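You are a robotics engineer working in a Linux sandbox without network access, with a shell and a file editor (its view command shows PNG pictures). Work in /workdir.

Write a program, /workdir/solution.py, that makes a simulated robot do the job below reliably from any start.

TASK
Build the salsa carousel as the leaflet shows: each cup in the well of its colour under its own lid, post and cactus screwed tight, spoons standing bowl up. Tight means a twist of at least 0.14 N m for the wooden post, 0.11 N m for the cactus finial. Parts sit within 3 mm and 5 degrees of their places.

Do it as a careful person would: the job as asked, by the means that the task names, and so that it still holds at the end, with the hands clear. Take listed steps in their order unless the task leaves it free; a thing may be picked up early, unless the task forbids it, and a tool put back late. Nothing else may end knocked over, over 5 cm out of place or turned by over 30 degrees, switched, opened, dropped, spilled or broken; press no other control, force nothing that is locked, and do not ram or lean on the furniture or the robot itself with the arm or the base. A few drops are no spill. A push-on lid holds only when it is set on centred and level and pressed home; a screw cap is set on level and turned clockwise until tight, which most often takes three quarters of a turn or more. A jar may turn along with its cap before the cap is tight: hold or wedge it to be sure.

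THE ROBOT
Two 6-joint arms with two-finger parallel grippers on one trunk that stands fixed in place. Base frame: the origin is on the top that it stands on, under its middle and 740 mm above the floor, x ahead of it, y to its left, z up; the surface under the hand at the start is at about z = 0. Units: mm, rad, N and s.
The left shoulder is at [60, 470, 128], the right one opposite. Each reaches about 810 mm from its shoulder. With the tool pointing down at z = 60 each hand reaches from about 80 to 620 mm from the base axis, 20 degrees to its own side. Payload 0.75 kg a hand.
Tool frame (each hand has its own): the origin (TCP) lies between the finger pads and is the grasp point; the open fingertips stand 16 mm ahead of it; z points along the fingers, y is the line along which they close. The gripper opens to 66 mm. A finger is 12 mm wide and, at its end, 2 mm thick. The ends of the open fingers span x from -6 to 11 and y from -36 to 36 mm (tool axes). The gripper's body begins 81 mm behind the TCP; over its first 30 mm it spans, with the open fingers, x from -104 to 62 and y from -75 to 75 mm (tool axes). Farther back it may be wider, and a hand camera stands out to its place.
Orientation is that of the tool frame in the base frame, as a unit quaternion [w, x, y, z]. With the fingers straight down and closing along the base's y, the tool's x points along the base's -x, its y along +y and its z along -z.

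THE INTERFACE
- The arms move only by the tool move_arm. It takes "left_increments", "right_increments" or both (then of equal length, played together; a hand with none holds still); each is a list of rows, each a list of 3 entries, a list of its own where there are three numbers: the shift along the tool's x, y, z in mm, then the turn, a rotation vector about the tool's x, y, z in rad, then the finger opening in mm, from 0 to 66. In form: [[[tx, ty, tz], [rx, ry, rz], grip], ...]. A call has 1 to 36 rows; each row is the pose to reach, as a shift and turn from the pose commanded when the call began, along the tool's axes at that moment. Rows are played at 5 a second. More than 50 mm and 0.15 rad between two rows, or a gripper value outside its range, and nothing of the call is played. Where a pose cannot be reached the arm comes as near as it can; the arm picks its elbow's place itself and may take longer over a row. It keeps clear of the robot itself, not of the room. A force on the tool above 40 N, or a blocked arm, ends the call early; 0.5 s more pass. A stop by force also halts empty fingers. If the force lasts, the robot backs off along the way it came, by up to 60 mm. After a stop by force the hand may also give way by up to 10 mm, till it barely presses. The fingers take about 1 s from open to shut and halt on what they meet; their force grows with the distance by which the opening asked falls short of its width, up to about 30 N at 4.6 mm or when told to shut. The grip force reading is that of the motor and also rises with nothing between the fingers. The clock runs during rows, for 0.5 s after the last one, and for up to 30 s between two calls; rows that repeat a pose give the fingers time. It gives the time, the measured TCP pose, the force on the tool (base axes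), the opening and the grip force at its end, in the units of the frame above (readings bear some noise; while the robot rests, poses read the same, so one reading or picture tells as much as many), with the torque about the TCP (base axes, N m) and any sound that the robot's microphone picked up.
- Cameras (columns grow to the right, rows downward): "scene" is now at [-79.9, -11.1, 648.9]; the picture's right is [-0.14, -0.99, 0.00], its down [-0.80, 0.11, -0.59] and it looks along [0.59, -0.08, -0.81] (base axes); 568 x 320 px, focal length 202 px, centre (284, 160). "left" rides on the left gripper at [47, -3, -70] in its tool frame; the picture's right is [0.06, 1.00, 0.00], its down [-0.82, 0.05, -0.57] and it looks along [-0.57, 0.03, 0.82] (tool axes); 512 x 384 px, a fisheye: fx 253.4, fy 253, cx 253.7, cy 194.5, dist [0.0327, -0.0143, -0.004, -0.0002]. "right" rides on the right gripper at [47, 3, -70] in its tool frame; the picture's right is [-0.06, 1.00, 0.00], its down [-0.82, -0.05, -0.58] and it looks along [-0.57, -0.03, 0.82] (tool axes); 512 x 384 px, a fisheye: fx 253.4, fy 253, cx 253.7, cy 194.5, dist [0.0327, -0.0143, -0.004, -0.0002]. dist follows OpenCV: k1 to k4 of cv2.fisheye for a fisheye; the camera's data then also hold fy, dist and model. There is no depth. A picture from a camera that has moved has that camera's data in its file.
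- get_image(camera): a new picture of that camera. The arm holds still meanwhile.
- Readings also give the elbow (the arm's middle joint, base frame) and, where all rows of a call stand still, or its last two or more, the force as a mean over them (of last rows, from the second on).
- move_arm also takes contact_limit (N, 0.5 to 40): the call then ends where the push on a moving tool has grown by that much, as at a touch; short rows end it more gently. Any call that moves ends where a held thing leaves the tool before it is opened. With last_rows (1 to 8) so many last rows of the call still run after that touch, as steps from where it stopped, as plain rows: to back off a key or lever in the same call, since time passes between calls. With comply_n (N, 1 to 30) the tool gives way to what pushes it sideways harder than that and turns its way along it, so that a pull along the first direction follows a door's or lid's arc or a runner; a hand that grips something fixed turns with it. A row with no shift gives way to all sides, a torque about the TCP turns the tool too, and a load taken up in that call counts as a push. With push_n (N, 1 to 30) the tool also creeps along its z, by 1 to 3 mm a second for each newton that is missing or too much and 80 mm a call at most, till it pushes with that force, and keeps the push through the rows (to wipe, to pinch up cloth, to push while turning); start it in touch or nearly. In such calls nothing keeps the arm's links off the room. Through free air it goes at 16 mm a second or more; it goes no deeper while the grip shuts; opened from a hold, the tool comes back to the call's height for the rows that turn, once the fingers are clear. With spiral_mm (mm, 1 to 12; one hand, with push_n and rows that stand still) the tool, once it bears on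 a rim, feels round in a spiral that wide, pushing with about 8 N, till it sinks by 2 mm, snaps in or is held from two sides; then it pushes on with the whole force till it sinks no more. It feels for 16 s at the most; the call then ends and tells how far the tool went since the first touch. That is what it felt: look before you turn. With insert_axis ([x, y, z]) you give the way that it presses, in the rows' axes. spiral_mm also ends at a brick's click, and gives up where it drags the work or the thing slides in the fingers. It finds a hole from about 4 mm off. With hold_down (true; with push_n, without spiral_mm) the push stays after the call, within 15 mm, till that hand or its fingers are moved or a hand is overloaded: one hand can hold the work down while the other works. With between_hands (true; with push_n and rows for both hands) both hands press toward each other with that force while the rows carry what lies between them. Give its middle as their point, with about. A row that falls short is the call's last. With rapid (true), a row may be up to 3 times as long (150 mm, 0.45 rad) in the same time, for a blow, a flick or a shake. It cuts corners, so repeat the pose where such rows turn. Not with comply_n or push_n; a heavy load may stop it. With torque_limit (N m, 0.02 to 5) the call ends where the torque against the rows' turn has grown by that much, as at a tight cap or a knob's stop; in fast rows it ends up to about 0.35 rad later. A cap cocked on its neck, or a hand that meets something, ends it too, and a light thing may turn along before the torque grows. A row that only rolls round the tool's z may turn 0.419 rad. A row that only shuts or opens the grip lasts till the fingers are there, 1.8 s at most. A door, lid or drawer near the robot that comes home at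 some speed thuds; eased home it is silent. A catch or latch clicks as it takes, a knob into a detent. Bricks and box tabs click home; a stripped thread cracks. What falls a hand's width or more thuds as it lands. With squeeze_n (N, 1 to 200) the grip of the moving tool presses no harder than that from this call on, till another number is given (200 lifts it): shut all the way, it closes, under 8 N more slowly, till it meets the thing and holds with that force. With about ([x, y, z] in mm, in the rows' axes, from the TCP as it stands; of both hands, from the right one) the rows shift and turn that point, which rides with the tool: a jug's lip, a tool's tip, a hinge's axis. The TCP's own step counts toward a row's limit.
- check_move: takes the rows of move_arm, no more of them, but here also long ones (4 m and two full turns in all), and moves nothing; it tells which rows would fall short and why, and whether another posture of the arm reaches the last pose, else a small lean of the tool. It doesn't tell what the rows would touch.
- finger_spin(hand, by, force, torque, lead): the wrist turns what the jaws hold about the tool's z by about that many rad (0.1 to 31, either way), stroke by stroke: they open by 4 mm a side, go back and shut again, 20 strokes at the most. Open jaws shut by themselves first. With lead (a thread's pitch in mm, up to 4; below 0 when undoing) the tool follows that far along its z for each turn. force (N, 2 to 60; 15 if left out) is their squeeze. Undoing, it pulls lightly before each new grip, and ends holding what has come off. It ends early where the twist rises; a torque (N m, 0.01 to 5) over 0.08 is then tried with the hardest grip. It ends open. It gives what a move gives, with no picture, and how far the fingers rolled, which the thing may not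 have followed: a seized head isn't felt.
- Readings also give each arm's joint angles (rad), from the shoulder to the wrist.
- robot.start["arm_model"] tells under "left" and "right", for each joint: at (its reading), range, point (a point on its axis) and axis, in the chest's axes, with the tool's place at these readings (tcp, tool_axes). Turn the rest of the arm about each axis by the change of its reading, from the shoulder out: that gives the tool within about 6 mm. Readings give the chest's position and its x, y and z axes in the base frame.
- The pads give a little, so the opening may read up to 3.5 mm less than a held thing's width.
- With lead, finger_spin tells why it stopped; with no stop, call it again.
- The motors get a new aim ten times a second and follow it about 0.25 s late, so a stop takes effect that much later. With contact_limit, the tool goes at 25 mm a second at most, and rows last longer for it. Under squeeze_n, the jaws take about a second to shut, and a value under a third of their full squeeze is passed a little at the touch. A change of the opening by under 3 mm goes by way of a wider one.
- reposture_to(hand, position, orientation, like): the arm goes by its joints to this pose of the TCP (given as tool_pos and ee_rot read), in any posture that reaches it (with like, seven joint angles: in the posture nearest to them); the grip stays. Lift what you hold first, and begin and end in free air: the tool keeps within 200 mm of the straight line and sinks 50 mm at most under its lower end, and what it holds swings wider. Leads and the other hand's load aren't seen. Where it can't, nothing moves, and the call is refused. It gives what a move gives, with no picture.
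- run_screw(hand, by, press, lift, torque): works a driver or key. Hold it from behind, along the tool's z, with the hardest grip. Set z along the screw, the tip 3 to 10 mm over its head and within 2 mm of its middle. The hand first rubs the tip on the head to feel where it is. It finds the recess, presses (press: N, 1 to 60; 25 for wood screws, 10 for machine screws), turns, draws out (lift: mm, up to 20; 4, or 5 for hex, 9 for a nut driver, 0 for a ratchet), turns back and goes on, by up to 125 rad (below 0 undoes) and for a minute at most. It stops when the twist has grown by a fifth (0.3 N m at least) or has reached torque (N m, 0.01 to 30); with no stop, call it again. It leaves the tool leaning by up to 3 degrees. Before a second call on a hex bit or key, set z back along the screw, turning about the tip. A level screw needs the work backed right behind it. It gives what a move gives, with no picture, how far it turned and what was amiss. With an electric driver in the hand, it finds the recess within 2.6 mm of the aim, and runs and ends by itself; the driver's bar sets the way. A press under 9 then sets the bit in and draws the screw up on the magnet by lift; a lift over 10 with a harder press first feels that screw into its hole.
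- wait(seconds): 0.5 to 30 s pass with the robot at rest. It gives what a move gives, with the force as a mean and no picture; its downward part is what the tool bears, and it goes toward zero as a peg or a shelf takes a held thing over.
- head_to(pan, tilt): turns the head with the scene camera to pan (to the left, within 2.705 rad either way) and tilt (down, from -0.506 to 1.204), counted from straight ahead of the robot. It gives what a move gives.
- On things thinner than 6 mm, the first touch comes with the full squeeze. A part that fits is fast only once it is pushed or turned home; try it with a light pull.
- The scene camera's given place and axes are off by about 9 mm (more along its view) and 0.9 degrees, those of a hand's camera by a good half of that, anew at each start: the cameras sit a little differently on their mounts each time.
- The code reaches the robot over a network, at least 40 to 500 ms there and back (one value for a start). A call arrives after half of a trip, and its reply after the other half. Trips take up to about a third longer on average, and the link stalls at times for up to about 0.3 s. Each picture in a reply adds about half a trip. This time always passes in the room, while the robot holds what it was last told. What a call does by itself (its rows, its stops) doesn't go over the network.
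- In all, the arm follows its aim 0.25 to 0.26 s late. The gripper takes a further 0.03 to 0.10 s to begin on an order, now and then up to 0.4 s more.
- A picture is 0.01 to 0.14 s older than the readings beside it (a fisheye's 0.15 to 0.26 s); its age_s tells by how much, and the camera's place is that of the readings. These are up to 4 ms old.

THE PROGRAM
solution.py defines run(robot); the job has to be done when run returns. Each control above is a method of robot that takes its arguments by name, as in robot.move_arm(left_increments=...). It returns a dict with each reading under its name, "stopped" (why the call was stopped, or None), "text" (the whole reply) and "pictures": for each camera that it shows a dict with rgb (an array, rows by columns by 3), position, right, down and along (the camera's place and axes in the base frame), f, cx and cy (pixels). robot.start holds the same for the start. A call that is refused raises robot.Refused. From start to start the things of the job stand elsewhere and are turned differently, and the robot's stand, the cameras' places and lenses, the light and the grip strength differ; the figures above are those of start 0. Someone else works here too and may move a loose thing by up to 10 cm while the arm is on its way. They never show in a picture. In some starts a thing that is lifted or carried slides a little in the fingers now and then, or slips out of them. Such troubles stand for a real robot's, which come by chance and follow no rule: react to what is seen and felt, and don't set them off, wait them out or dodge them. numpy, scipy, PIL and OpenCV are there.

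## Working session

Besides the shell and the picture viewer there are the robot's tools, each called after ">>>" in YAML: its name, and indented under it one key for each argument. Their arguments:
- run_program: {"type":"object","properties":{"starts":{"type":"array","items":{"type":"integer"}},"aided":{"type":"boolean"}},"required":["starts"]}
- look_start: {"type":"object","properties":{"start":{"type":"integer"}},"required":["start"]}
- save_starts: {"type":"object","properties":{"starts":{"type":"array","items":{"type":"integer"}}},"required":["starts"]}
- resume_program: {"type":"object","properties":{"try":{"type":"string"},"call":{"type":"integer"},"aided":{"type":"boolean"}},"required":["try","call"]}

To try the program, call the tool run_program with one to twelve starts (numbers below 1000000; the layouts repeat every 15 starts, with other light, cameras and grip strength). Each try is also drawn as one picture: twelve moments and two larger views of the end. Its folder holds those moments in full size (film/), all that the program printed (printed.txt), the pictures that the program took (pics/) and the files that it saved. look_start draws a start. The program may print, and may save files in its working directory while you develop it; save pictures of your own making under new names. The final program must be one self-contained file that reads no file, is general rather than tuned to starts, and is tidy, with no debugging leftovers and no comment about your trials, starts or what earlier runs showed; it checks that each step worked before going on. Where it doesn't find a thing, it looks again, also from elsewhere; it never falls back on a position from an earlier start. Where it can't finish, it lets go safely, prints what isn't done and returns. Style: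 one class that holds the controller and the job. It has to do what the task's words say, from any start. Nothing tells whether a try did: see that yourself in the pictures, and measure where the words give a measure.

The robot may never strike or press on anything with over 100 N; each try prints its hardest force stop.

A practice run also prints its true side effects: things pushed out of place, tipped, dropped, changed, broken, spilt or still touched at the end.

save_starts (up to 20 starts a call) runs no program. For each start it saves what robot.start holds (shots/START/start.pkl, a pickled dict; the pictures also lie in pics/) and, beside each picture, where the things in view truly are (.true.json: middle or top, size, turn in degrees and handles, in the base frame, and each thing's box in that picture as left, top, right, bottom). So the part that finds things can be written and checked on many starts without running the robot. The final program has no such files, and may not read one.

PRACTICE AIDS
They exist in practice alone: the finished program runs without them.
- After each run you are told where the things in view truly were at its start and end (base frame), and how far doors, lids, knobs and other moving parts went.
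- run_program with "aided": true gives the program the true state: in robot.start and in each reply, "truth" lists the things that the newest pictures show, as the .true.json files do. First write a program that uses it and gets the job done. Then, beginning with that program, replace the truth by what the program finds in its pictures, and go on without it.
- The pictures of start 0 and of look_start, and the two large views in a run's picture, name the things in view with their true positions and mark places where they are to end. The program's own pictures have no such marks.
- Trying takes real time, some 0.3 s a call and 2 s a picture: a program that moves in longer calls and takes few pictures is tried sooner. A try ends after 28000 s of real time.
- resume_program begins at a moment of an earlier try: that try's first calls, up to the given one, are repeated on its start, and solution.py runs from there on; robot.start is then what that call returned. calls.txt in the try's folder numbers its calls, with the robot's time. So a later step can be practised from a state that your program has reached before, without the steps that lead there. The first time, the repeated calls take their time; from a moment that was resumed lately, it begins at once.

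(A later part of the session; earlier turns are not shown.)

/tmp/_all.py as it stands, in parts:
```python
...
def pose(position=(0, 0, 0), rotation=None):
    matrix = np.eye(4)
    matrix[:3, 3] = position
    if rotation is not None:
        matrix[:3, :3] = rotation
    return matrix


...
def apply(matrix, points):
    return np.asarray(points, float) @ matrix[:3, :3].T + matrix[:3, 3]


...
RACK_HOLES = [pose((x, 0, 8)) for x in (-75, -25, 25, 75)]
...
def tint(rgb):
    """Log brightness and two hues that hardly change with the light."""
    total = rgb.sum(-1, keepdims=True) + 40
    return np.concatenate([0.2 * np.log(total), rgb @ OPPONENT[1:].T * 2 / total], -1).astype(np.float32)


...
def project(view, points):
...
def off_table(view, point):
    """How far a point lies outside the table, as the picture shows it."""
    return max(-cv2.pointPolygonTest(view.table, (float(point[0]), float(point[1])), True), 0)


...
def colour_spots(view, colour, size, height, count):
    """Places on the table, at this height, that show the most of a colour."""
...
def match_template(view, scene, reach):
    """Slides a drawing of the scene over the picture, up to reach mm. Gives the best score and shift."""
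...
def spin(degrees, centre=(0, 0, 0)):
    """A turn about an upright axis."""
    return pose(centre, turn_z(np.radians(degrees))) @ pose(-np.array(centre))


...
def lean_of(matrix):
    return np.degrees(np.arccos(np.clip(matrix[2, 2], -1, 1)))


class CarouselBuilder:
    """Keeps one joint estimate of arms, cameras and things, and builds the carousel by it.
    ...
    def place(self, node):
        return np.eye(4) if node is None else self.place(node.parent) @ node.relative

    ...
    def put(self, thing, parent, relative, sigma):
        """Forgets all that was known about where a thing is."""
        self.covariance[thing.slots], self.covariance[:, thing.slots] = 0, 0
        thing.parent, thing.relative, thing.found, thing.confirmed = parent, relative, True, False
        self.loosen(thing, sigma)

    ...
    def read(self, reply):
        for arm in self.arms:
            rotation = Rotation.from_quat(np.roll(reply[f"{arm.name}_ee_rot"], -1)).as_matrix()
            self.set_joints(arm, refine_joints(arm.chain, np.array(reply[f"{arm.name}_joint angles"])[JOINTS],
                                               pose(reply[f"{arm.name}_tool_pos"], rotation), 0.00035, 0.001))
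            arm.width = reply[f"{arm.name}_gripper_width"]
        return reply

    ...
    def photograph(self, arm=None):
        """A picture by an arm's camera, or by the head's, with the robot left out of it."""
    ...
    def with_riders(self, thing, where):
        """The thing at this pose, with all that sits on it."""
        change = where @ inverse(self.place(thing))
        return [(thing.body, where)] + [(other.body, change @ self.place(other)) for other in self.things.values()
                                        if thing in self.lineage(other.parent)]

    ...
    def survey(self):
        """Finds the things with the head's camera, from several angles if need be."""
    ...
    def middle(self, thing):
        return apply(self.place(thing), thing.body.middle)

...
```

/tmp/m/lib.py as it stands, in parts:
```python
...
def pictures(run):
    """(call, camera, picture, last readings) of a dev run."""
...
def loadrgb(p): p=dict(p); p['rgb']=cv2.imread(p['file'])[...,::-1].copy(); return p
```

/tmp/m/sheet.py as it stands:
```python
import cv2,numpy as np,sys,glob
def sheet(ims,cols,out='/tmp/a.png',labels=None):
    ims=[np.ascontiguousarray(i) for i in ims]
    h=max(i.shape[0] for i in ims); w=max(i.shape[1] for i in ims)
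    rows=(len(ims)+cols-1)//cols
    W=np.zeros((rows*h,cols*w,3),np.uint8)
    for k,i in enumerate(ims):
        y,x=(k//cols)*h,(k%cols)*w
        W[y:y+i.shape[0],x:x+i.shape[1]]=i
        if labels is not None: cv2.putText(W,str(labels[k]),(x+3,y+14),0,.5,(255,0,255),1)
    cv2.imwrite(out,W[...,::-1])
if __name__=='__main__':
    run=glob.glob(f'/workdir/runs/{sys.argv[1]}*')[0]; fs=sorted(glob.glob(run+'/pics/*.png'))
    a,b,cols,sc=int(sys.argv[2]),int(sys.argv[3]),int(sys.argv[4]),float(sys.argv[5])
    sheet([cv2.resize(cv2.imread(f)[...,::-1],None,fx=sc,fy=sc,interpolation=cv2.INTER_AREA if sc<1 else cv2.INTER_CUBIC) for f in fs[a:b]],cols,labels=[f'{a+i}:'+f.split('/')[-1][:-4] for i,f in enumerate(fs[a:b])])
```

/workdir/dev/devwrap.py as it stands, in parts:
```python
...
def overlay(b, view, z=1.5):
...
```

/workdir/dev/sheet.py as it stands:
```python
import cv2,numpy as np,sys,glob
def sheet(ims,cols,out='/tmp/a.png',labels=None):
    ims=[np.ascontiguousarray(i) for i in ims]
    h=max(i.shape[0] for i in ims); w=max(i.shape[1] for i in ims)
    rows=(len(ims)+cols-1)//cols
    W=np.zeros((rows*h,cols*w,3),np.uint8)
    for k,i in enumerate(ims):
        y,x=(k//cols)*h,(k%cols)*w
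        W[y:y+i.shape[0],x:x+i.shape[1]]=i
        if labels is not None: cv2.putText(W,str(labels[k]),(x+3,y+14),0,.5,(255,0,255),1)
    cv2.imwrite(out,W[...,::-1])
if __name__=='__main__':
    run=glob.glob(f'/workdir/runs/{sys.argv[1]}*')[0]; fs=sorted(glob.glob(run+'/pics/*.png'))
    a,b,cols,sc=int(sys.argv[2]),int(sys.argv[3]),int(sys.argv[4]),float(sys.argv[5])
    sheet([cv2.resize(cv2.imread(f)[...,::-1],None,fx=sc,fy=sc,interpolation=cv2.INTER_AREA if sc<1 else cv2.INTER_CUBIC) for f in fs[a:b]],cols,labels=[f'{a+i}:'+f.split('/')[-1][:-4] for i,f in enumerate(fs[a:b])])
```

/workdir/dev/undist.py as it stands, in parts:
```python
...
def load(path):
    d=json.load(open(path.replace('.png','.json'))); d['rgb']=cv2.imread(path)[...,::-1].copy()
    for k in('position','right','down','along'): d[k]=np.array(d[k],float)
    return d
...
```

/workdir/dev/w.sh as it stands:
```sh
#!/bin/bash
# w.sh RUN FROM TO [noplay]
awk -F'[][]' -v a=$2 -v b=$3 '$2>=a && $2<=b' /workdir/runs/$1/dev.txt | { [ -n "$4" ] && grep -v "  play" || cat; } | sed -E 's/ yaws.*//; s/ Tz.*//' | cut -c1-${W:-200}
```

```bash
cd /workdir/dev; cat > mk_scenes.py <<'EOF'
from lib import *
out={}
for d in sorted(glob.glob('/workdir/runs/0*_start*/')):
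    run=os.path.basename(d[:-1]); st=int(run.split('start')[1])
    if int(run[:3])<8 or not os.path.exists(d+'log.pkl'): continue
    try: P=pictures(run+'/')
    except Exception as e: print(run,'bad',repr(e)); continue
    S=[(n,p,l) for n,c,p,l in P if c=='scene' and n<40 and l and l['t']<100]
    if S and st not in out: out[st]=(run,S[0][1],S[0][2])
pickle.dump(out,open('scenes.pkl','wb')); print(len(out),sorted(out))
EOF
python3 mk_scenes.py; cat > t_sv.py <<'EOF'
from lib import *
SC=pickle.load(open('scenes.pkl','rb')); LAY=pickle.load(open('layouts.pkl','rb')); ST=pickle.load(open('/workdir/shots/1/start.pkl','rb'))
class Fake:
    start=ST
    def __init__(s,k): s.run,s.pic,s.last=SC[k]; s.n=0
    def head_to(s,**k):
        s.n+=1
        if s.n>1: raise StopIteration
        return s.last
    def get_image(s,camera): return {'pictures':{camera:loadrgb(s.pic)}}
def one(k):
    b=CarouselBuilder(Fake(k)); t0=time.time()
    try: b.survey()
    except StopIteration: pass
    bad=[]
    for n,t in b.things.items():
        if t in b.spoons: continue
        if not t.found: bad.append(n+':MISSING'); continue
        e=np.linalg.norm((b.middle(t)-apply(LAY[k%15][n],t.body.middle))[:2]); l=abs(lean_of(b.place(t))-lean_of(LAY[k%15][n]))
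        if e>28 or l>30: bad.append(f'{n}:{e:.0f}'+'L'*int(l>30))
    print(k,k%15,round(time.time()-t0),bad,flush=True); return b
if __name__=='__main__':
    a=sys.argv[1:]
    for k in (sorted(SC)[int(a[0][1])::2] if a[0][0]=='h' else map(int,a)): one(k)
EOF
(python3 t_sv.py h0 > /tmp/sv0.txt 2>&1 &); python3 t_sv.py h1 > /tmp/sv1.txt 2>&1; sleep 15; cat /tmp/sv0.txt /tmp/sv1.txt | sort -n
```

```text
32 [0, 1, 4, 5, 13, 17, 19, 20, 30, 32, 33, 34, 35, 36, 37, 38, 39, 40, 41, 42, 43, 44, 45, 46, 48, 50, 51, 52, 54, 58, 60, 73]
0 0 20 []
1 1 20 []
4 4 18 ['blue cup:MISSING']
5 5 18 []
13 13 17 []
17 2 16 []
19 4 19 []
20 5 19 []
30 0 15 []
32 2 15 []
33 3 17 []
34 4 17 []
35 5 21 ['green cup:MISSING']
36 6 20 []
37 7 23 ['peg block:28', 'cactus:29', 'collar:29']
38 8 20 []
39 9 22 []
40 10 22 []
41 11 22 ['post:14L']
42 12 20 ['peg block:30', 'cactus:33', 'post:28', 'ring:29', 'collar:30']
43 13 21 []
44 14 21 ['peg block:108']
45 0 21 []
46 1 22 []
48 3 32 ['turntable:390', 'rack:73', 'peg block:638', 'cactus:33', 'post:31L', 'collar:33']
50 5 23 []
51 6 18 []
52 7 18 ['ring:28', 'collar:28']
54 9 21 []
58 13 21 []
60 0 20 ['peg block:31', 'ring:31', 'collar:28']
73 13 21 ['cactus:33', 'post:29']
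```

```bash
cd /workdir/dev; cat > t_sv2.py <<'EOF'
from t_sv import *
ims=[]
for k in map(int,sys.argv[1:]):
    b=CarouselBuilder(Fake(k)); b.read(b.robot.last); v=b.photograph()
    im=overlay(b,v,1.4); cv2.polylines(im,[(project(v,np.pad(v.table[:,0],((0,0),(0,1))))*1.4).astype(np.int32)],True,(0,160,0),2); ims.append(im)
    t=cv2.resize(np.clip(128+v.tint[...,[1,0,2]]*np.array([300,300,300]),0,255).astype(np.uint8),None,fx=1.4,fy=1.4); ims.append(t)
    for s,h in zip(b.spoons,RACK_HOLES): b.put(s,b.things['rack'],h,np.zeros(6)); s.found=False
    for n in('turntable','rack','peg block','foot'):
        t=b.things[n]; w=LAY[k%15][n]; sc,sh=match_template(v,b.with_riders(t,w),40)
        sp=colour_spots(v,t.colour,min(t.body.bound,60),t.body.middle[2],5)
        print(k,n,round(sc,2),sh.round(),'off',off_table(v,w[:3,3]),'spots',[p[:2].tolist() for p in sp],'true',w[:2,3].round())
sheet(ims,2,'/tmp/a.png')
EOF
python3 t_sv2.py 48 33 44
```

```text
48 turntable 0.96 [-27.  -6.  -0.] off 0 spots [[386.0, -173.0], [368.0, 427.0], [476.0, -14.0], [596.0, 139.0], [611.0, -104.0]] true [ 59. 257.]
48 rack 0.71 [-18.   2.  -0.] off 0 spots [[386.0, -209.0], [380.0, 406.0], [194.0, -305.0], [593.0, 145.0], [611.0, -227.0]] true [ 407. -197.]
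48 peg block 0.8 [-32.  -9.  -0.] off 0 spots [[386.0, -209.0], [380.0, 409.0], [194.0, -308.0], [596.0, 145.0], [614.0, -227.0]] true [414. 401.]
48 foot 0.96 [-23.  -4.   0.] off 0 spots [[158.0, 25.0], [530.0, 577.0], [647.0, 259.0], [230.0, 580.0], [449.0, -266.0]] true [194.  33.]
33 turntable 0.97 [-12.   3.  -0.] off 0 spots [[41.0, 229.0], [404.0, -215.0], [389.0, 424.0], [221.0, -584.0], [626.0, 154.0]] true [ 59. 257.]
33 rack 0.77 [ 5. 12. -0.] off 0 spots [[398.0, 412.0], [404.0, -197.0], [80.0, 226.0], [227.0, -584.0], [212.0, -290.0]] true [ 407. -197.]
33 peg block 0.82 [-16.  12.  -0.] off 0 spots [[398.0, 415.0], [404.0, -197.0], [80.0, 226.0], [227.0, -587.0], [212.0, -290.0]] true [414. 401.]
33 foot 0.98 [-4.  7.  0.] off 0 spots [[176.0, 37.0], [248.0, 598.0], [152.0, -389.0], [593.0, 568.0], [593.0, 427.0]] true [194.  33.]
44 turntable 0.96 [-16.  -4.  -0.] off 0 spots [[230.0, 319.0], [419.0, -236.0], [518.0, 361.0], [542.0, -71.0], [521.0, 82.0]] true [264. 298.]
44 rack 0.82 [-0. 12. -0.] off 0 spots [[419.0, -185.0], [524.0, 364.0], [233.0, 322.0], [101.0, -68.0], [557.0, -77.0]] true [ 427. -218.]
44 peg block 0.38 [ 43. -21.   0.] off 0 spots [[422.0, -185.0], [527.0, 364.0], [233.0, 322.0], [101.0, -68.0], [560.0, -77.0]] true [440. 440.]
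44 foot 0.98 [-8.  3.  0.] off 0 spots [[269.0, 28.0], [50.0, -53.0], [452.0, -89.0], [449.0, 91.0], [440.0, 370.0]] true [298.  31.]
```

View /tmp/a.png

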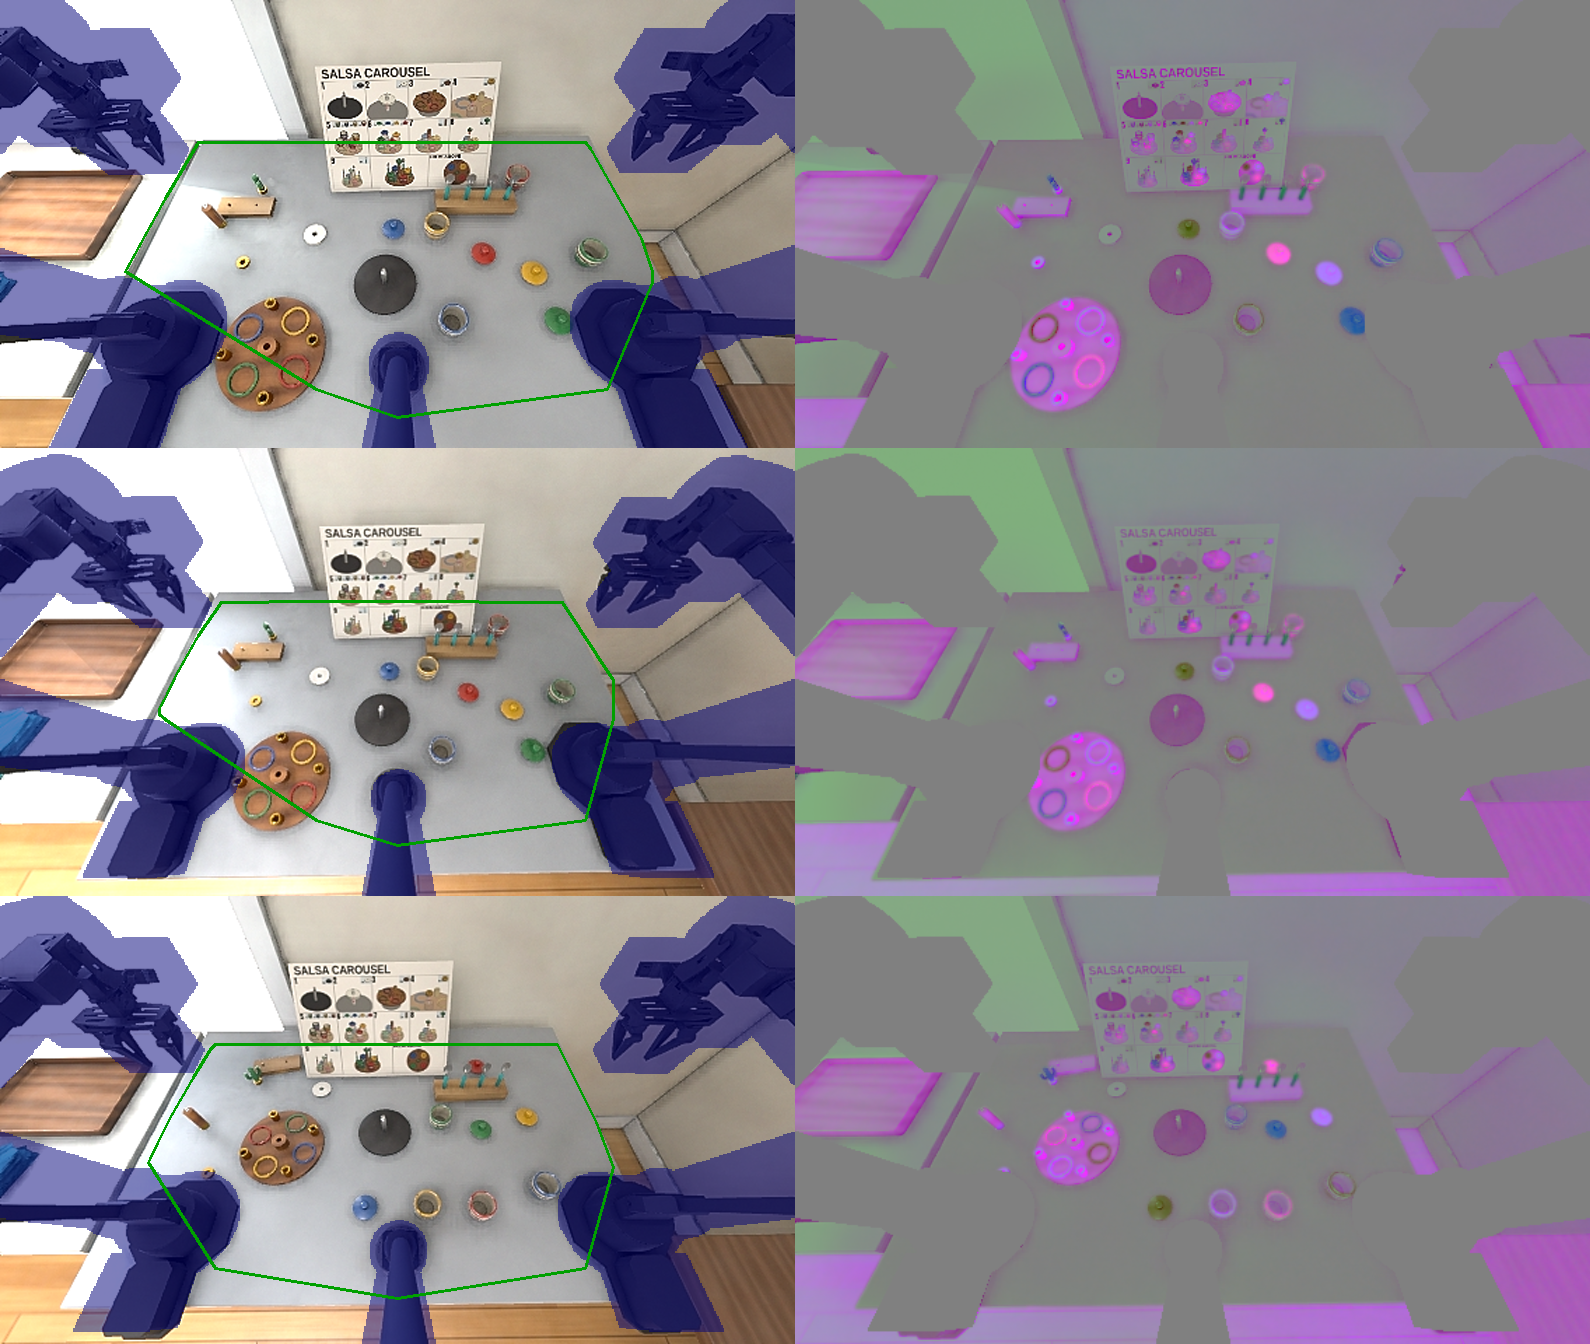

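```bash
cd /workdir/dev; cat > t_sh.py <<'EOF'
import glob,re,collections,numpy as np
first=collections.defaultdict(list)
for f in sorted(glob.glob('/workdir/runs/01[4-9]*/dev.txt')):
    seen=set()
    for l in open(f):
        if ' look ' not in l: continue
        l=l.split('FAIL')[0].split('] ',2)[-1].replace('True ','').replace('False ','')
        for n,s in re.findall(r'([a-z][a-z ]*):([\d.]+)/',l):
            n=n.strip()
            if n not in seen: seen.add(n); first[n.split()[-1]].append(float(s))
for n,v in first.items(): print(n,len(v),np.sort(v)[:10],np.median(v))
EOF
python3 t_sh.py; cat > t_sv3.py <<'EOF'
from t_sv import *
for k in sorted(SC)[int(sys.argv[1])::2]:
    b=CarouselBuilder(Fake(k)); b.read(b.robot.last); v=b.photograph()
    for s,h in zip(b.spoons,RACK_HOLES): b.put(s,b.things['rack'],h,np.zeros(6)); s.found=False
    o=[]
    for n in('rack','peg block'):
        for m in('rack','peg block'):
            t=b.things[n]; o.append(max(match_template(v,b.with_riders(t,pose(LAY[k%15][m][:3,3])@spin(d)),80)[0] for d in range(0,180,15)))
    print(k,np.array(o),flush=True)
EOF
(python3 t_sv3.py 0 > /tmp/sv0.txt 2>&1 &); python3 t_sv3.py 1 > /tmp/sv1.txt 2>&1; sleep 3; cat /tmp/sv0.txt /tmp/sv1.txt | sort -n
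```

```text
turntable 24 [0.92 0.92 0.92 0.92 0.93 0.93 0.93 0.93 0.93 0.93] 0.93
foot 24 [0.82 0.85 0.85 0.85 0.87 0.88 0.88 0.91 0.91 0.91] 0.92
cactus 24 [0.6  0.66 0.68 0.72 0.78 0.78 0.82 0.84 0.85 0.87] 0.91
collar 24 [0.63 0.75 0.77 0.81 0.81 0.83 0.83 0.84 0.87 0.88] 0.89
rack 24 [0.52 0.84 0.84 0.85 0.89 0.89 0.89 0.92 0.93 0.93] 0.945
spoon 93 [0.64 0.92 0.92 0.93 0.95 0.96 0.97 0.97 0.97 0.97] 1.0
cup 96 [0.65 0.73 0.77 0.77 0.78 0.78 0.79 0.79 0.79 0.8 ] 0.925
lid 96 [0.86 0.91 0.91 0.92 0.94 0.94 0.95 0.96 0.96 0.96] 1.0
block 24 [0.81 0.98 0.99 1.   1.   1.   1.   1.   1.   1.  ] 1.0
post 24 [0.67 0.75 0.81 0.82 0.83 0.86 0.87 0.87 0.89 0.89] 0.9
ring 24 [0.64 0.69 0.73 0.76 0.76 0.76 0.76 0.77 0.78 0.78] 0.8
0 [0.84 0.6  0.81 0.89]
1 [0.81 0.55 0.8  0.9 ]
4 [0.84 0.63 0.79 0.93]
5 [0.79 0.62 0.81 0.92]
13 [0.89 0.53 0.81 0.93]
17 [0.83 0.58 0.82 0.93]
19 [0.84 0.62 0.79 0.94]
20 [0.85 0.66 0.78 0.93]
30 [0.83 0.55 0.82 0.9 ]
32 [0.83 0.57 0.83 0.92]
33 [0.77 0.67 0.8  0.82]
34 [0.82 0.63 0.79 0.94]
35 [0.81 0.65 0.81 0.93]
36 [0.92 0.58 0.81 0.93]
37 [0.87 0.6  0.81 0.93]
38 [0.92 0.58 0.82 0.92]
39 [0.86 0.62 0.8  0.91]
40 [0.9  0.59 0.8  0.94]
41 [0.89 0.58 0.79 0.89]
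42 [0.85 0.59 0.77 0.88]
43 [0.87 0.5  0.81 0.9 ]
44 [0.81 0.49 0.82 0.71]
45 [0.85 0.64 0.81 0.95]
46 [0.78 0.53 0.8  0.92]
48 [0.71 0.62 0.78 0.79]
50 [0.8  0.65 0.82 0.94]
51 [0.91 0.59 0.81 0.94]
52 [0.9  0.63 0.81 0.95]
54 [0.84 0.61 0.82 0.93]
58 [0.89 0.53 0.8  0.94]
60 [0.85 0.63 0.8  0.95]
73 [0.88 0.51 0.79 0.92]
```

```bash
cd /workdir/dev; for r in 44 46 48; do grep -n "SETBACK" ../runs/018_start$r/dev.txt | head -2| cut -c1-260; done; for r in 42 44 46 48 50 51 52 54; do echo == $r; grep -E "LOSE|ASIDE" ../runs/018_start$r/dev.txt | cut -c1-60 | tr '\n' ' ' | cut -c1-400; echo;  grep -E "STROKE" ../runs/018_start$r/dev.txt | awk '{printf "%s%s ", $3, substr($4,1,1)}'; echo; grep -E "LOWERED (post|cactus)" ../runs/018_start$r/dev.txt | tr '\n' ' '; echo; done
```

```text
358:[285] SETBACK RuntimeError('the right arm was stopped: stopped in row 10 (right hand): the held thing left the tool; the commanded pose is now the measured one') play < play < travel < insert < fit < advance
48:[35] SETBACK RuntimeError('the ring does not show where it was') reach_for < pick < fit < advance < logged
325:[266] SETBACK RuntimeError('the right arm was stopped: stopped in row 10 (right hand): the held thing left the tool; the commanded pose is now the measured one') play < play < travel < insert < fit < advance
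174:[132] SETBACK RuntimeError('the right arm was stopped: stopped in row 8 (right hand): the held thing left the tool; the commanded pose is now the measured one') play < play < travel < insert < fit < advance
763:[611] SETBACK RuntimeError('no grasp takes the first spoon to its place') fit < advance < logged
== 42

180F 180F 180F 180F 180F 180F 180F 180F 180T 75F 181F 181F 181F 181F 181F 181F 182F 181F 182F 182F 182F 181T 
[295] LOWERED post [ 1.  -1.5  6.8] 1.0 [425] LOWERED cactus [ 0.1 -0.3  5. ] 0.5 
== 44
[85] ASIDE post [286] LOSE red lid 

180F 180F 180F 180F 180F 180F 180F 180F 180T 135F 181F 181F 181F 181F 181F 181F 180F 181F 180F 181F 180F 181T 
[101] LOWERED post [0.3 0.3 2.3] 0.2 [331] LOWERED post [ 3.1 -3.7 14.6] 1.2 [338] LOWERED post [-0.8 -0.2  8.1] 0.4 [459] LOWERED cactus [ 1.  -1.1  5.3] 0.9 
== 46
[39] LOSE ring [267] LOSE green lid 

180F 180F 180F 180F 180F 180F 180F 180T 150F 180F 181F 180F 181F 180F 181F 181F 181F 180F 181F 181F 180T 
[337] LOWERED post [-0.3 -0.4  6.5] 0.4 [447] LOWERED cactus [ 0.8 -0.7  5.4] 1.2 
== 48
[17] LOSE turntable [17] LOSE turntable [31] LOSE post [31] LOSE post [37] LOSE turntable [37] LOSE turntable [133] LOSE red cup [611] ASIDE first spoon [611] ASIDE first spoon [611] ASIDE first spoon [611] ASIDE first spoon [611] ASIDE first spoon 

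180F 180F 180F 180F 180F 180F 180F 180T 135F 181F 181F 181F 180F 181F 180F 181F 180F 181F 180F 180F 181T 
[328] LOWERED post [ 1.4 -3.3 13.8] 1.2 [335] LOWERED post [-0.4  0.9  7.9] 0.6 [456] LOWERED cactus [ 0.5 -1.   4.4] 0.8 
== 50
[278] ASIDE post 

180F 180F 180F 180F 180F 180F 180F 180T 180F 180F 181F 181F 181F 181F 181F 181F 182F 180F 180F 180T 
[296] LOWERED post [1.4 0.  2. ] 0.2 [317] LOWERED post [-0.7 -0.6  6.7] 0.5 [426] LOWERED cactus [ 0.  -0.4  4.8] 0.7 
== 51

180F 180F 180F 180F 180F 180F 180F 180T 15F 180F 181F 181F 181F 181F 180F 180F 181F 180F 181F 181F 180T 
[328] LOWERED post [ 1.9  0.1 14.5] 1.0 [336] LOWERED post [-1.1  1.7  8.5] 0.1 [449] LOWERED cactus [ 0.8 -0.7  4.3] 0.6 
== 52

180F 180F 180F 180F 180F 180F 180F 180T 120F 181F 181F 181F 181F 181F 181F 181F 180F 180F 181F 181F 181T 
[325] LOWERED post [ 2.5 -3.  13.6] 1.2 [333] LOWERED post [-0.8  0.3  7.6] 0.5 [446] LOWERED cactus [ 0.1 -0.2  6.2] 1.1 [453] LOWERED cactus [-0.2  0.3  6.5] 0.3 [459] LOWERED cactus [ 0.1 -1.   9.3] 0.5 [466] LOWERED cactus [ 0.6 -0.2  5.7] 1.1 
== 54

180F 180F 180F 180F 180F 180F 180F 180T 165F 180F 182F 180F 181F 181F 181F 181F 181F 181F 181F 181F 182T 
[297] LOWERED post [-0.  -1.   6.5] 0.7 [412] LOWERED cactus [ 0.2 -0.1  9.1] 0.5 [419] LOWERED cactus [ 0.3 -0.6  9.1] 0.8 [429] LOWERED cactus [ 0.7 -0.3  5.2] 0.7 
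```

```bash
cd /workdir/dev; W=200 ./w.sh 018_start44 281 300; echo; W=200 ./w.sh 018_start46 263 276; echo; W=200 ./w.sh 018_start48 129 142
```

```text
[281] look right ['red lid'] True rack:0.98/0.4/1.0 red lid:0.93/0.5/0.4 third spoon:0.84/0.3/0.2 fourth spoon:1.00/0.1/0.1 FAIL:  red lid err [-1.7  1.4 -0.1] tilt 0/0.0
[282]   play r 0 at [ 519.4 -242.    32.5] miss [ 0.3  0.1 -0.1  0.1  0.1 -0. ] w 13.5 F [-2.2 -2.1  3.8]
[283]   play r 8 at [ 520.4 -241.2   62.1] miss [ 1.   0.8 -0.5  0.  -0.3  0.1] w 13.5 F [ 2.6  1.2 -6.3]
[284] look right ['red lid'] True rack:0.99/0.9/0.9 red lid:0.99/0.6/0.8 fourth spoon:0.96/0.3/0.0 FAIL:  red lid err [-2.3  2.  -0.8] tilt 0/0.4
[285] TEXT move_arm stopped in row 10 (right hand): the held thing left the tool; the commanded pose is now the measured one ['stopped in row 10 (right hand): the held thing left the tool; the command
[285] SETBACK RuntimeError('the right arm was stopped: stopped in row 10 (right hand): the held thing left the tool; the commanded pose is now the measured one') play < play < travel < insert < fit < 
[286]   play r 0 at [ 520.3 -237.   183.9] miss [ 0.9 -2.5  0.4  0.1  0.1 -0.2] w 0.2 F [-7.7 -3.1 -4.5]
[286] LOSE red lid
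[287]   play r 0 at [ 520.2 -236.9  184.1] miss [-0.1  0.1  0.2  0.1 -0.1  0.3] w 23.9 F [8.1 2.5 2.7]
[288]   play r 4 at [ 526.7 -241.2  205.7] miss [ 0.3  2.5 -0.5 -0.  -0.3  0.3] w 23.9 F [-0.6 -0.4  0.1]
[289]   play r 22 at [ 513.8 -245.5  161.5] miss [-5.5 -5.  -2.6 -0.2  0.2  0.7] w 65.3 F [15.2  7.3  2.8]
[290] look right ['red lid'] True rack:0.84/0.9/0.6 second spoon:1.00/0.2/0.2 third spoon:1.00/0.4/0.3 fourth spoon:1.00/0.5/0.3 red lid:1.00/9.6/1.3 FAIL:  red lid err [-5.4  0.6  0.4] tilt 0/1.6
[290] INSPECT
[291]   play r 14 at [ 330.5 -471.6  251.7] miss [ 0.6 -1.6  1.7  0.8 -0.9  0. ] w 65.3 F [7.5 0.4 3. ]
[292]   play l 20 at [335.6  78.4 208. ] miss [-1.8 -4.1  2.6  0.6 -0.7 -0. ] w 65.6 F [-5.7  9.7 -3.9]
[293] look left ['red cup'] True turntable:0.80/0.4/0.1 red cup:1.00/0.7/0.5 yellow cup:0.80/0.1/0.0 yellow lid:1.00/0.7/0.1 green cup:0.63/0.1/0.1 blue cup:0.84/0.1/0.2 green lid:1.00/0.2/0.1 blue li
[293] SITS red cup True [ 1.3 -1.3  0.4] 1.0
[293] SITS yellow lid True [-0.2 -0.2 -0. ] 0.2
[293] SITS blue lid True [ 0.2  0.2 -0.1] 0.1
[293] SITS green lid True [-0.2  0.7 -0.1] 0.1
[293] PLAN red lid ('right', 4.3, 24) cpu 1.7
[294]   play l 20 at [326.7 468.9 247. ] miss [-3.3 -1.  -2.8 -0.9 -0.3 -0.1] w 65.6 F [8.4 0.1 3. ]
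[295]   play r 18 at [ 530.5 -264.2   86.9] miss [-4.4  6.5  0.8 -1.   1.   0.3] w 34.3 F [1.9 0.1 3.5]
[296] look right ['red lid'] True rack:1.00/1.7/0.7 second spoon:0.96/1.3/0.6 first spoon:1.00/0.8/0.3 third spoon:1.00/0.2/0.1 red lid:1.00/0.5/0.6 FAIL:  red lid err [-5.2  0.6  0.5] tilt 0/1.7
[297]   play r 5 at [ 531.3 -257.9   53.2] miss [ 0.3 -0.4  0.2 -0.2 -0.3 -0. ] w 34.3 F [ 1.6 -0.7  4.1]
[298] look right ['red lid'] True second spoon:1.00/0.9/0.3 first spoon:1.00/0.5/0.4 red lid:1.00/0.1/0.3 FAIL:  red lid err [-5.1  0.5  0.5] tilt 0/1.8
[299]   play r 10 at [ 527.4 -248.7   31.1] miss [-0.7 -0.1  0.2  0.2 -0.2  0.2] w 34.3 F [1.2 0.4 3.9]
[300] look right ['red lid'] True second spoon:0.92/0.6/0.4 red lid:1.00/0.2/0.4 FAIL:  red lid err [-5.2  0.5  0.5] tilt 0/1.4

[263]   play r 0 at [ 368.  -400.6   32.9] miss [-0.2 -0.2 -1.6 -0.1 -0.   0. ] w 13.1 F [-0.3  0.9  5.7]
[264]   play r 8 at [ 369.4 -400.4   64.6] miss [ 1.3  0.2  1.7  0.3 -0.5 -0.3] w 13.1 F [ 2.1  0.9 -6.8]
[265] look right ['green lid'] True green lid:1.00/0.8/0.8 FAIL:  green lid err [-3.  -0.7 -0.5] tilt 1/1.1
[266] TEXT move_arm stopped in row 10 (right hand): the held thing left the tool; the commanded pose is now the measured one ['heard: thud', 'stopped in row 10 (right hand): the held thing left the to
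[266] SETBACK RuntimeError('the right arm was stopped: stopped in row 10 (right hand): the held thing left the tool; the commanded pose is now the measured one') play < play < travel < insert < fit < 
[267]   play r 0 at [ 373.8 -394.9  178.6] miss [-0.7 -2.  -0.1 -0.1  0.1  0.1] w 0.0 F [6.5 4.8 1.1]
[267] LOSE green lid
[268]   play r 0 at [ 373.7 -394.9  178.6] miss [-0.1 -0.  -0.  -0.   0.  -0. ] w 23.9 F [ 5.3  3.6 -0.2]
[269]   play r 9 at [ 355.1 -379.6  234.8] miss [-1.6 -1.5  1.2  0.  -0.5  0. ] w 23.9 F [ 1.4 -0.7 -4.5]
[270]   play r 10 at [ 370.2 -402.   162.2] miss [ 0.4 -0.3 -1.7  0.3  0.7 -0.1] w 65.9 F [-0.6  0.6  2.5]
[271] look right ['green lid'] True green lid:0.95/8.1/0.4 FAIL:  green lid err [-5.6 -1.8  0.1] tilt 0/0.5
[271] INSPECT
[272]   play r 7 at [ 330.6 -471.5  251.1] miss [ 0.5 -1.5  1.1  0.2 -0.5 -0.1] w 65.9 F [ 0.8  0.7 -5.7]
[273]   play l 22 at [270.7  39.1 238.6] miss [-1.7 -1.   2.2  0.1 -0.9  0.3] w 66.1 F [-6.7 14.2 -6.8]
[274] look left ['red lid'] True red cup:1.00/0.3/0.1 green cup:0.98/0.6/0.7 red lid:1.00/0.2/0.0 yellow lid:1.00/1.2/0.2 collar:0.81/0.5/0.3 FAIL:  red lid err [-2.5 -0.   0.5] tilt 0/0.4
[274] SITS red lid True [ 0.8  0.7 -0.1] 0.1
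[274] SITS yellow lid True [-1.   0.1 -0.1] 0.1
[274] SITS green cup True [-0.4 -0.4  0.3] 0.6
[275]   play l 7 at [387.3 102.7 204.7] miss [ 0.5 -1.8 -0.8 -0.1  0.3 -0.1] w 66.1 F [ 1.4 -1.1  4.6]
[276] look left ['blue cup'] True turntable:0.73/0.9/0.2 blue cup:1.00/1.2/0.8 green cup:0.99/0.8/0.5 yellow cup:0.71/0.3/0.2 red cup:0.75/0.1/0.1 red lid:1.00/0.4/0.3 collar:0.81/0.4/0.3 FAIL:  blue 
[276] SITS blue cup True [-0.1 -0.9  0.3] 0.4
[276] PLAN green lid ('right', 3.5, 24) cpu 1.6

[129]   play r 0 at [ 466.8 -320.7   47.3] miss [-0.3  0.  -0.6  0.1  0.1 -0.1] w 54.4 F [0.5 1.5 6.5]
[130]   play r 8 at [ 467.7 -320.4   76.2] miss [ 1.   0.3 -1.1  0.1 -0.2 -0.1] w 54.4 F [ 1.2  1.1 -7.2]
[131] look right ['red cup'] True red cup:0.95/0.6/0.2 FAIL:  red cup err [-3.6 -1.6  0.1] tilt 0/0.4
[132] TEXT move_arm stopped in row 8 (right hand): the held thing left the tool; the commanded pose is now the measured one ['stopped in row 8 (right hand): the held thing left the tool; the commanded
[132] SETBACK RuntimeError('the right arm was stopped: stopped in row 8 (right hand): the held thing left the tool; the commanded pose is now the measured one') play < play < travel < insert < fit < a
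[133]   play r 0 at [ 394.7 -346.1  122.5] miss [ 0.1 -0.   0.   0.  -0.  -0. ] w 0.1 F [1.4 0.  1.2]
[133] LOSE red cup
[134]   play r 0 at [ 394.8 -346.1  122.6] miss [ 0.1 -0.   0.1  0.1  0.  -0.4] w 65.2 F [-2.  -0.6 -0.7]
[135]   play r 9 at [ 394.1 -347.3  181.1] miss [-0.3 -0.9 -1.5 -0.1 -0.  -0.2] w 65.2 F [ 1.1  0.1 -4.9]
[136]   play r 11 at [ 392.4 -344.5  210.6] miss [ 0.3  0.1  0.6 -0.1 -0.1 -0. ] w 65.2 F [ 2.3  1.2 -3.7]
[137] search right red cup True [ 446.2 -326.     0. ] 1.0
[138]   play r 5 at [ 445.7 -327.2  170.7] miss [-0.5 -1.2 -2.3 -0.1  0.4 -0.1] w 65.2 F [-7.9 -3.3 -1.6]
[139] look right ['red cup'] True peg block:0.52/7.7/0.5 red cup:1.00/2.1/0.0 FAIL:  red cup err [-3.8 -1.9 -0. ] tilt 0/0.0
[139] INSPECT
[139] PLAN red cup ('right', 1.3, 0) cpu 0.6
[140]   play r 13 at [ 451.4 -327.8  109.2] miss [ 1.7  1.   1.2  0.3 -0.3  0.3] w 65.2 F [0.4 0.5 4. ]
[141] look right ['red cup'] True red cup:1.00/0.7/0.1 FAIL:  red cup err [-4.  -2.1 -0. ] tilt 0/0.0
[142]   play r 5 at [ 448.6 -329.3   72.5] miss [-0.9 -0.3  0.5 -0.1  0.3 -0.2] w 65.2 F [0.  0.4 3.7]
```

```bash
cd /workdir/runs; for d in 00[7-9]*/ 01*/; do [ -f $d/dev.txt ] && grep -E "SETBACK.*(left the tool|slipped|not in the hand)" $d/dev.txt | head -3 | while read l; do n=$(echo "$l" | sed -E 's/^\[([0-9]+)\].*/\1/'); echo "$d $n $(awk -F'[][]' -v a=$n '$2>=a && /LOSE/' $d/dev.txt | head -1) | $(echo "$l" | sed -E 's/.*RuntimeError//; s/; the commanded.*one//' | cut -c1-150)"; done; done
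```

```text
010_start1/ 254  | [254] SETBACK the right arm was stopped: stopped in row 20 (right hand): the held thing left the tool play < play < travel < insert < fit
010_start19/ 386  | [386] SETBACK the green lid is not in the hand as it should be check_hold < pick < fit < advance < logged
010_start19/ 387  | [387] SETBACK in recover the left arm was stopped: stopped in row 1 (left hand): the held thing left the tool play < play < recover < recover
013_start5/ 99  | [99] SETBACK the collar is not in the hand as it should be check_hold < insert < fit < advance < logged
014_start35/ 40 [285] LOSE blue lid | ('the ring is not in the hand as it should be') pick < fit < advance < logged
014_start35/ 58 [285] LOSE blue lid | ('the ring is not in the hand as it should be') pick < fit < advance < logged
014_start43/ 262 [263] LOSE yellow lid | ('the right arm was stopped: stopped in row 9 (right hand): the held thing left the tool') play < play < slide < pick < fit < advance
015_start36/ 314 [315] LOSE post | ('the post has slipped out of the fingers') check_hold < pick < fit < advance < logged
015_start36/ 366 [367] LOSE post | ('the left arm was stopped: stopped in row 4 (left hand): the held thing left the tool') play < play < travel < insert < fit < advance
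015_start45/ 359 [360] LOSE post | ('the left arm was stopped: stopped in row 9 (left hand): the held thing left the tool') play < play < slide < pick < fit < advance
015_start45/ 455 [456] LOSE post | ('the left arm was stopped: stopped in row 9 (left hand): the held thing left the tool') play < play < slide < pick < fit < advance
015_start45/ 502 [503] LOSE post | ('the left arm was stopped: stopped in row 9 (left hand): the held thing left the tool') play < play < slide < pick < fit < advance
015_start58/ 364 [365] LOSE post | ('the left arm was stopped: stopped in row 12 (left hand): the held thing left the tool') play < play < travel < insert < fit < advance
016_start60/ 139 [140] LOSE yellow cup | ('the left arm was stopped: stopped in row 9 (left hand): the held thing left the tool') play < play < slide < pick < fit < advance
018_start44/ 285 [286] LOSE red lid | ('the right arm was stopped: stopped in row 10 (right hand): the held thing left the tool') play < play < travel < insert < fit < advance
018_start46/ 266 [267] LOSE green lid | ('the right arm was stopped: stopped in row 10 (right hand): the held thing left the tool') play < play < travel < insert < fit < advance
018_start48/ 132 [133] LOSE red cup | ('the right arm was stopped: stopped in row 8 (right hand): the held thing left the tool') play < play < travel < insert < fit < advance
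```

```bash
cd /workdir/dev; cat mock2.py
```

```text
"""Mock runs from real surveys, and with fallen things."""
from mock import *
import __main__
def lay_from(ck):
    d=pickle.load(open(ck,'rb')); pl=lambda n: np.eye(4) if n is None else pl(n.parent)@n.relative
    return {n:pl(t) for n,t in d['things'].items()}
def fallen_case(k,name,seed):
    rng=np.random.default_rng(seed); b=Mock(LAY[k]); t=b.things[name]; order=b.undone()
    b.choose_site()
    for o in order[:order.index(t)]:
        seat=[s for s in o.seats if not any(s is x.seat for x in order)][0]; b.put(o,b.things[o.host],seat,np.zeros(6)); o.seat=seat; o.tight=True; o.confirmed=True
    b.things['foot'].marker=b.things['turntable']; solids=make_solids([*b.scene([t]),*b.stands()]); a,c=b.middle(t),b.place(b.things['foot'])[:3,3]
    opts=[x for x in stances(t,True) if lean_of(x)>1]; opts+=[x for x in opts if lean_of(x)>170]*8
    while True:
        p=(a+rng.uniform()*(c-a)+rng.normal(0,50,3))*[1,1,0]; w=pose(p)@opts[rng.integers(len(opts))]
        if distances(solids,apply(w,t.body.points)).min()>0 and np.linalg.norm(p-c)>105+t.body.bound*.3 and on_table(p): break
    b.put(t,None,w,np.zeros(6)); t.astray=True; b.notes=[]; t0=time.time(); out=io.StringIO(); t.tight=True
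    with contextlib.redirect_stdout(out):
        try: ok=b.persist(lambda: b.fit(t) if b.setbacks<2 else 1/0)
        except ZeroDivisionError: ok=False
    print(k,name,seed,p.round(),round(lean_of(w)),'gap',round(distances(solids,apply(w,t.body.points)).min()),'OK' if ok else 'FAILED',round(time.time()-t0),'s',' '.join(b.notes)[:300],sorted(set(out.getvalue().split('\n')[:-1])),flush=True); return b
if __name__=='__main__':
    if sys.argv[1]=='ck': dry(0,lay_from(sys.argv[2]))
    else:
        for seed in range(int(sys.argv[1]),int(sys.argv[2])): fallen_case(seed%15,['red lid','blue cup','third spoon','post','cactus','green lid','yellow cup'][seed%7],seed)
```

```bash
cd /workdir/dev; cat s1.py; echo ----; cat s3.py; ls ../runs; for r in 011_start19 012_start19; do echo $r; grep -E "SETBACK|LOSE|ASIDE|CHECKP" ../runs/$r/dev.txt | cut -c1-150 | head -20; done
```

```text
def script(b):
    if RESUME is None: b.persist(b.prepare); b.checkpoint('prepared'); b.persist(b.tour); b.checkpoint('toured')
    for stage in STAGES[:5]:
        while b.pending(stage): b.persist(b.advance, stage); b.checkpoint(stage)
    t = b.things['post']; b.fit(t); b.checkpoint('post on')
----
def script(b):
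    if RESUME is None:
        b.persist(b.prepare); b.checkpoint('prepared'); b.persist(b.tour); b.checkpoint('toured')
        for stage in STAGES[:3]:
            while b.pending(stage): b.persist(b.advance, stage); b.checkpoint(stage)
        return
    for stage in STAGES:
        while b.pending(stage): b.persist(b.advance, stage); b.checkpoint(stage)
002_start1
003_start0
004_start0
005_start1
006_start5
007_start17
007_start18
007_start19
007_start20
007_start21
007_start22
007_start23
007_start24
007_start25
007_start26
007_start27
007_start28
008_start1
009_start1
010_start1
010_start17
010_start19
010_start20
011_start19
012_start19
013_start0
013_start13
013_start4
013_start5
014_start30
014_start34
014_start35
014_start43
015_start36
015_start37
015_start45
015_start58
016_start38
016_start39
016_start60
016_start73
017_start32
017_start33
017_start40
017_start41
018_start42
018_start44
018_start46
018_start48
018_start50
018_start51
018_start52
018_start54
011_start19
[557] CHECKPOINT post t 1335.2 cpu 30 wall 1274
[603] SETBACK the fingers did not close on the cactus close_on < tighten < advance < logged
[646] SETBACK the fingers did not close on the cactus close_on < tighten < advance < logged
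[698] SETBACK the fingers did not close on the cactus close_on < tighten < advance < logged
[704] SETBACK the cactus is not where it was reach_for < tighten < advance < logged
[706] CHECKPOINT end t 1710.3 cpu 88 wall 1819
012_start19
[529] CHECKPOINT post t 1296.7 cpu 31 wall 454
[683] CHECKPOINT cactus t 1739.0 cpu 78 wall 1125
[707] CHECKPOINT spoon t 1801.9 cpu 92 wall 1210
[735] CHECKPOINT spoon t 1871.0 cpu 109 wall 1302
[744] SETBACK a pose is beyond the left arm joints_for < orbit < crank < crank < fit
[753] SETBACK a pose is beyond the left arm joints_for < orbit < crank < crank < fit
[764] SETBACK a pose is beyond the left arm joints_for < orbit < crank < crank < fit
[805] CHECKPOINT spoon t 2083.6 cpu 179 wall 1566
[839] CHECKPOINT spoon t 2177.3 cpu 206 wall 1715
[839] CHECKPOINT end t 2177.3 cpu 206 wall 1715
```

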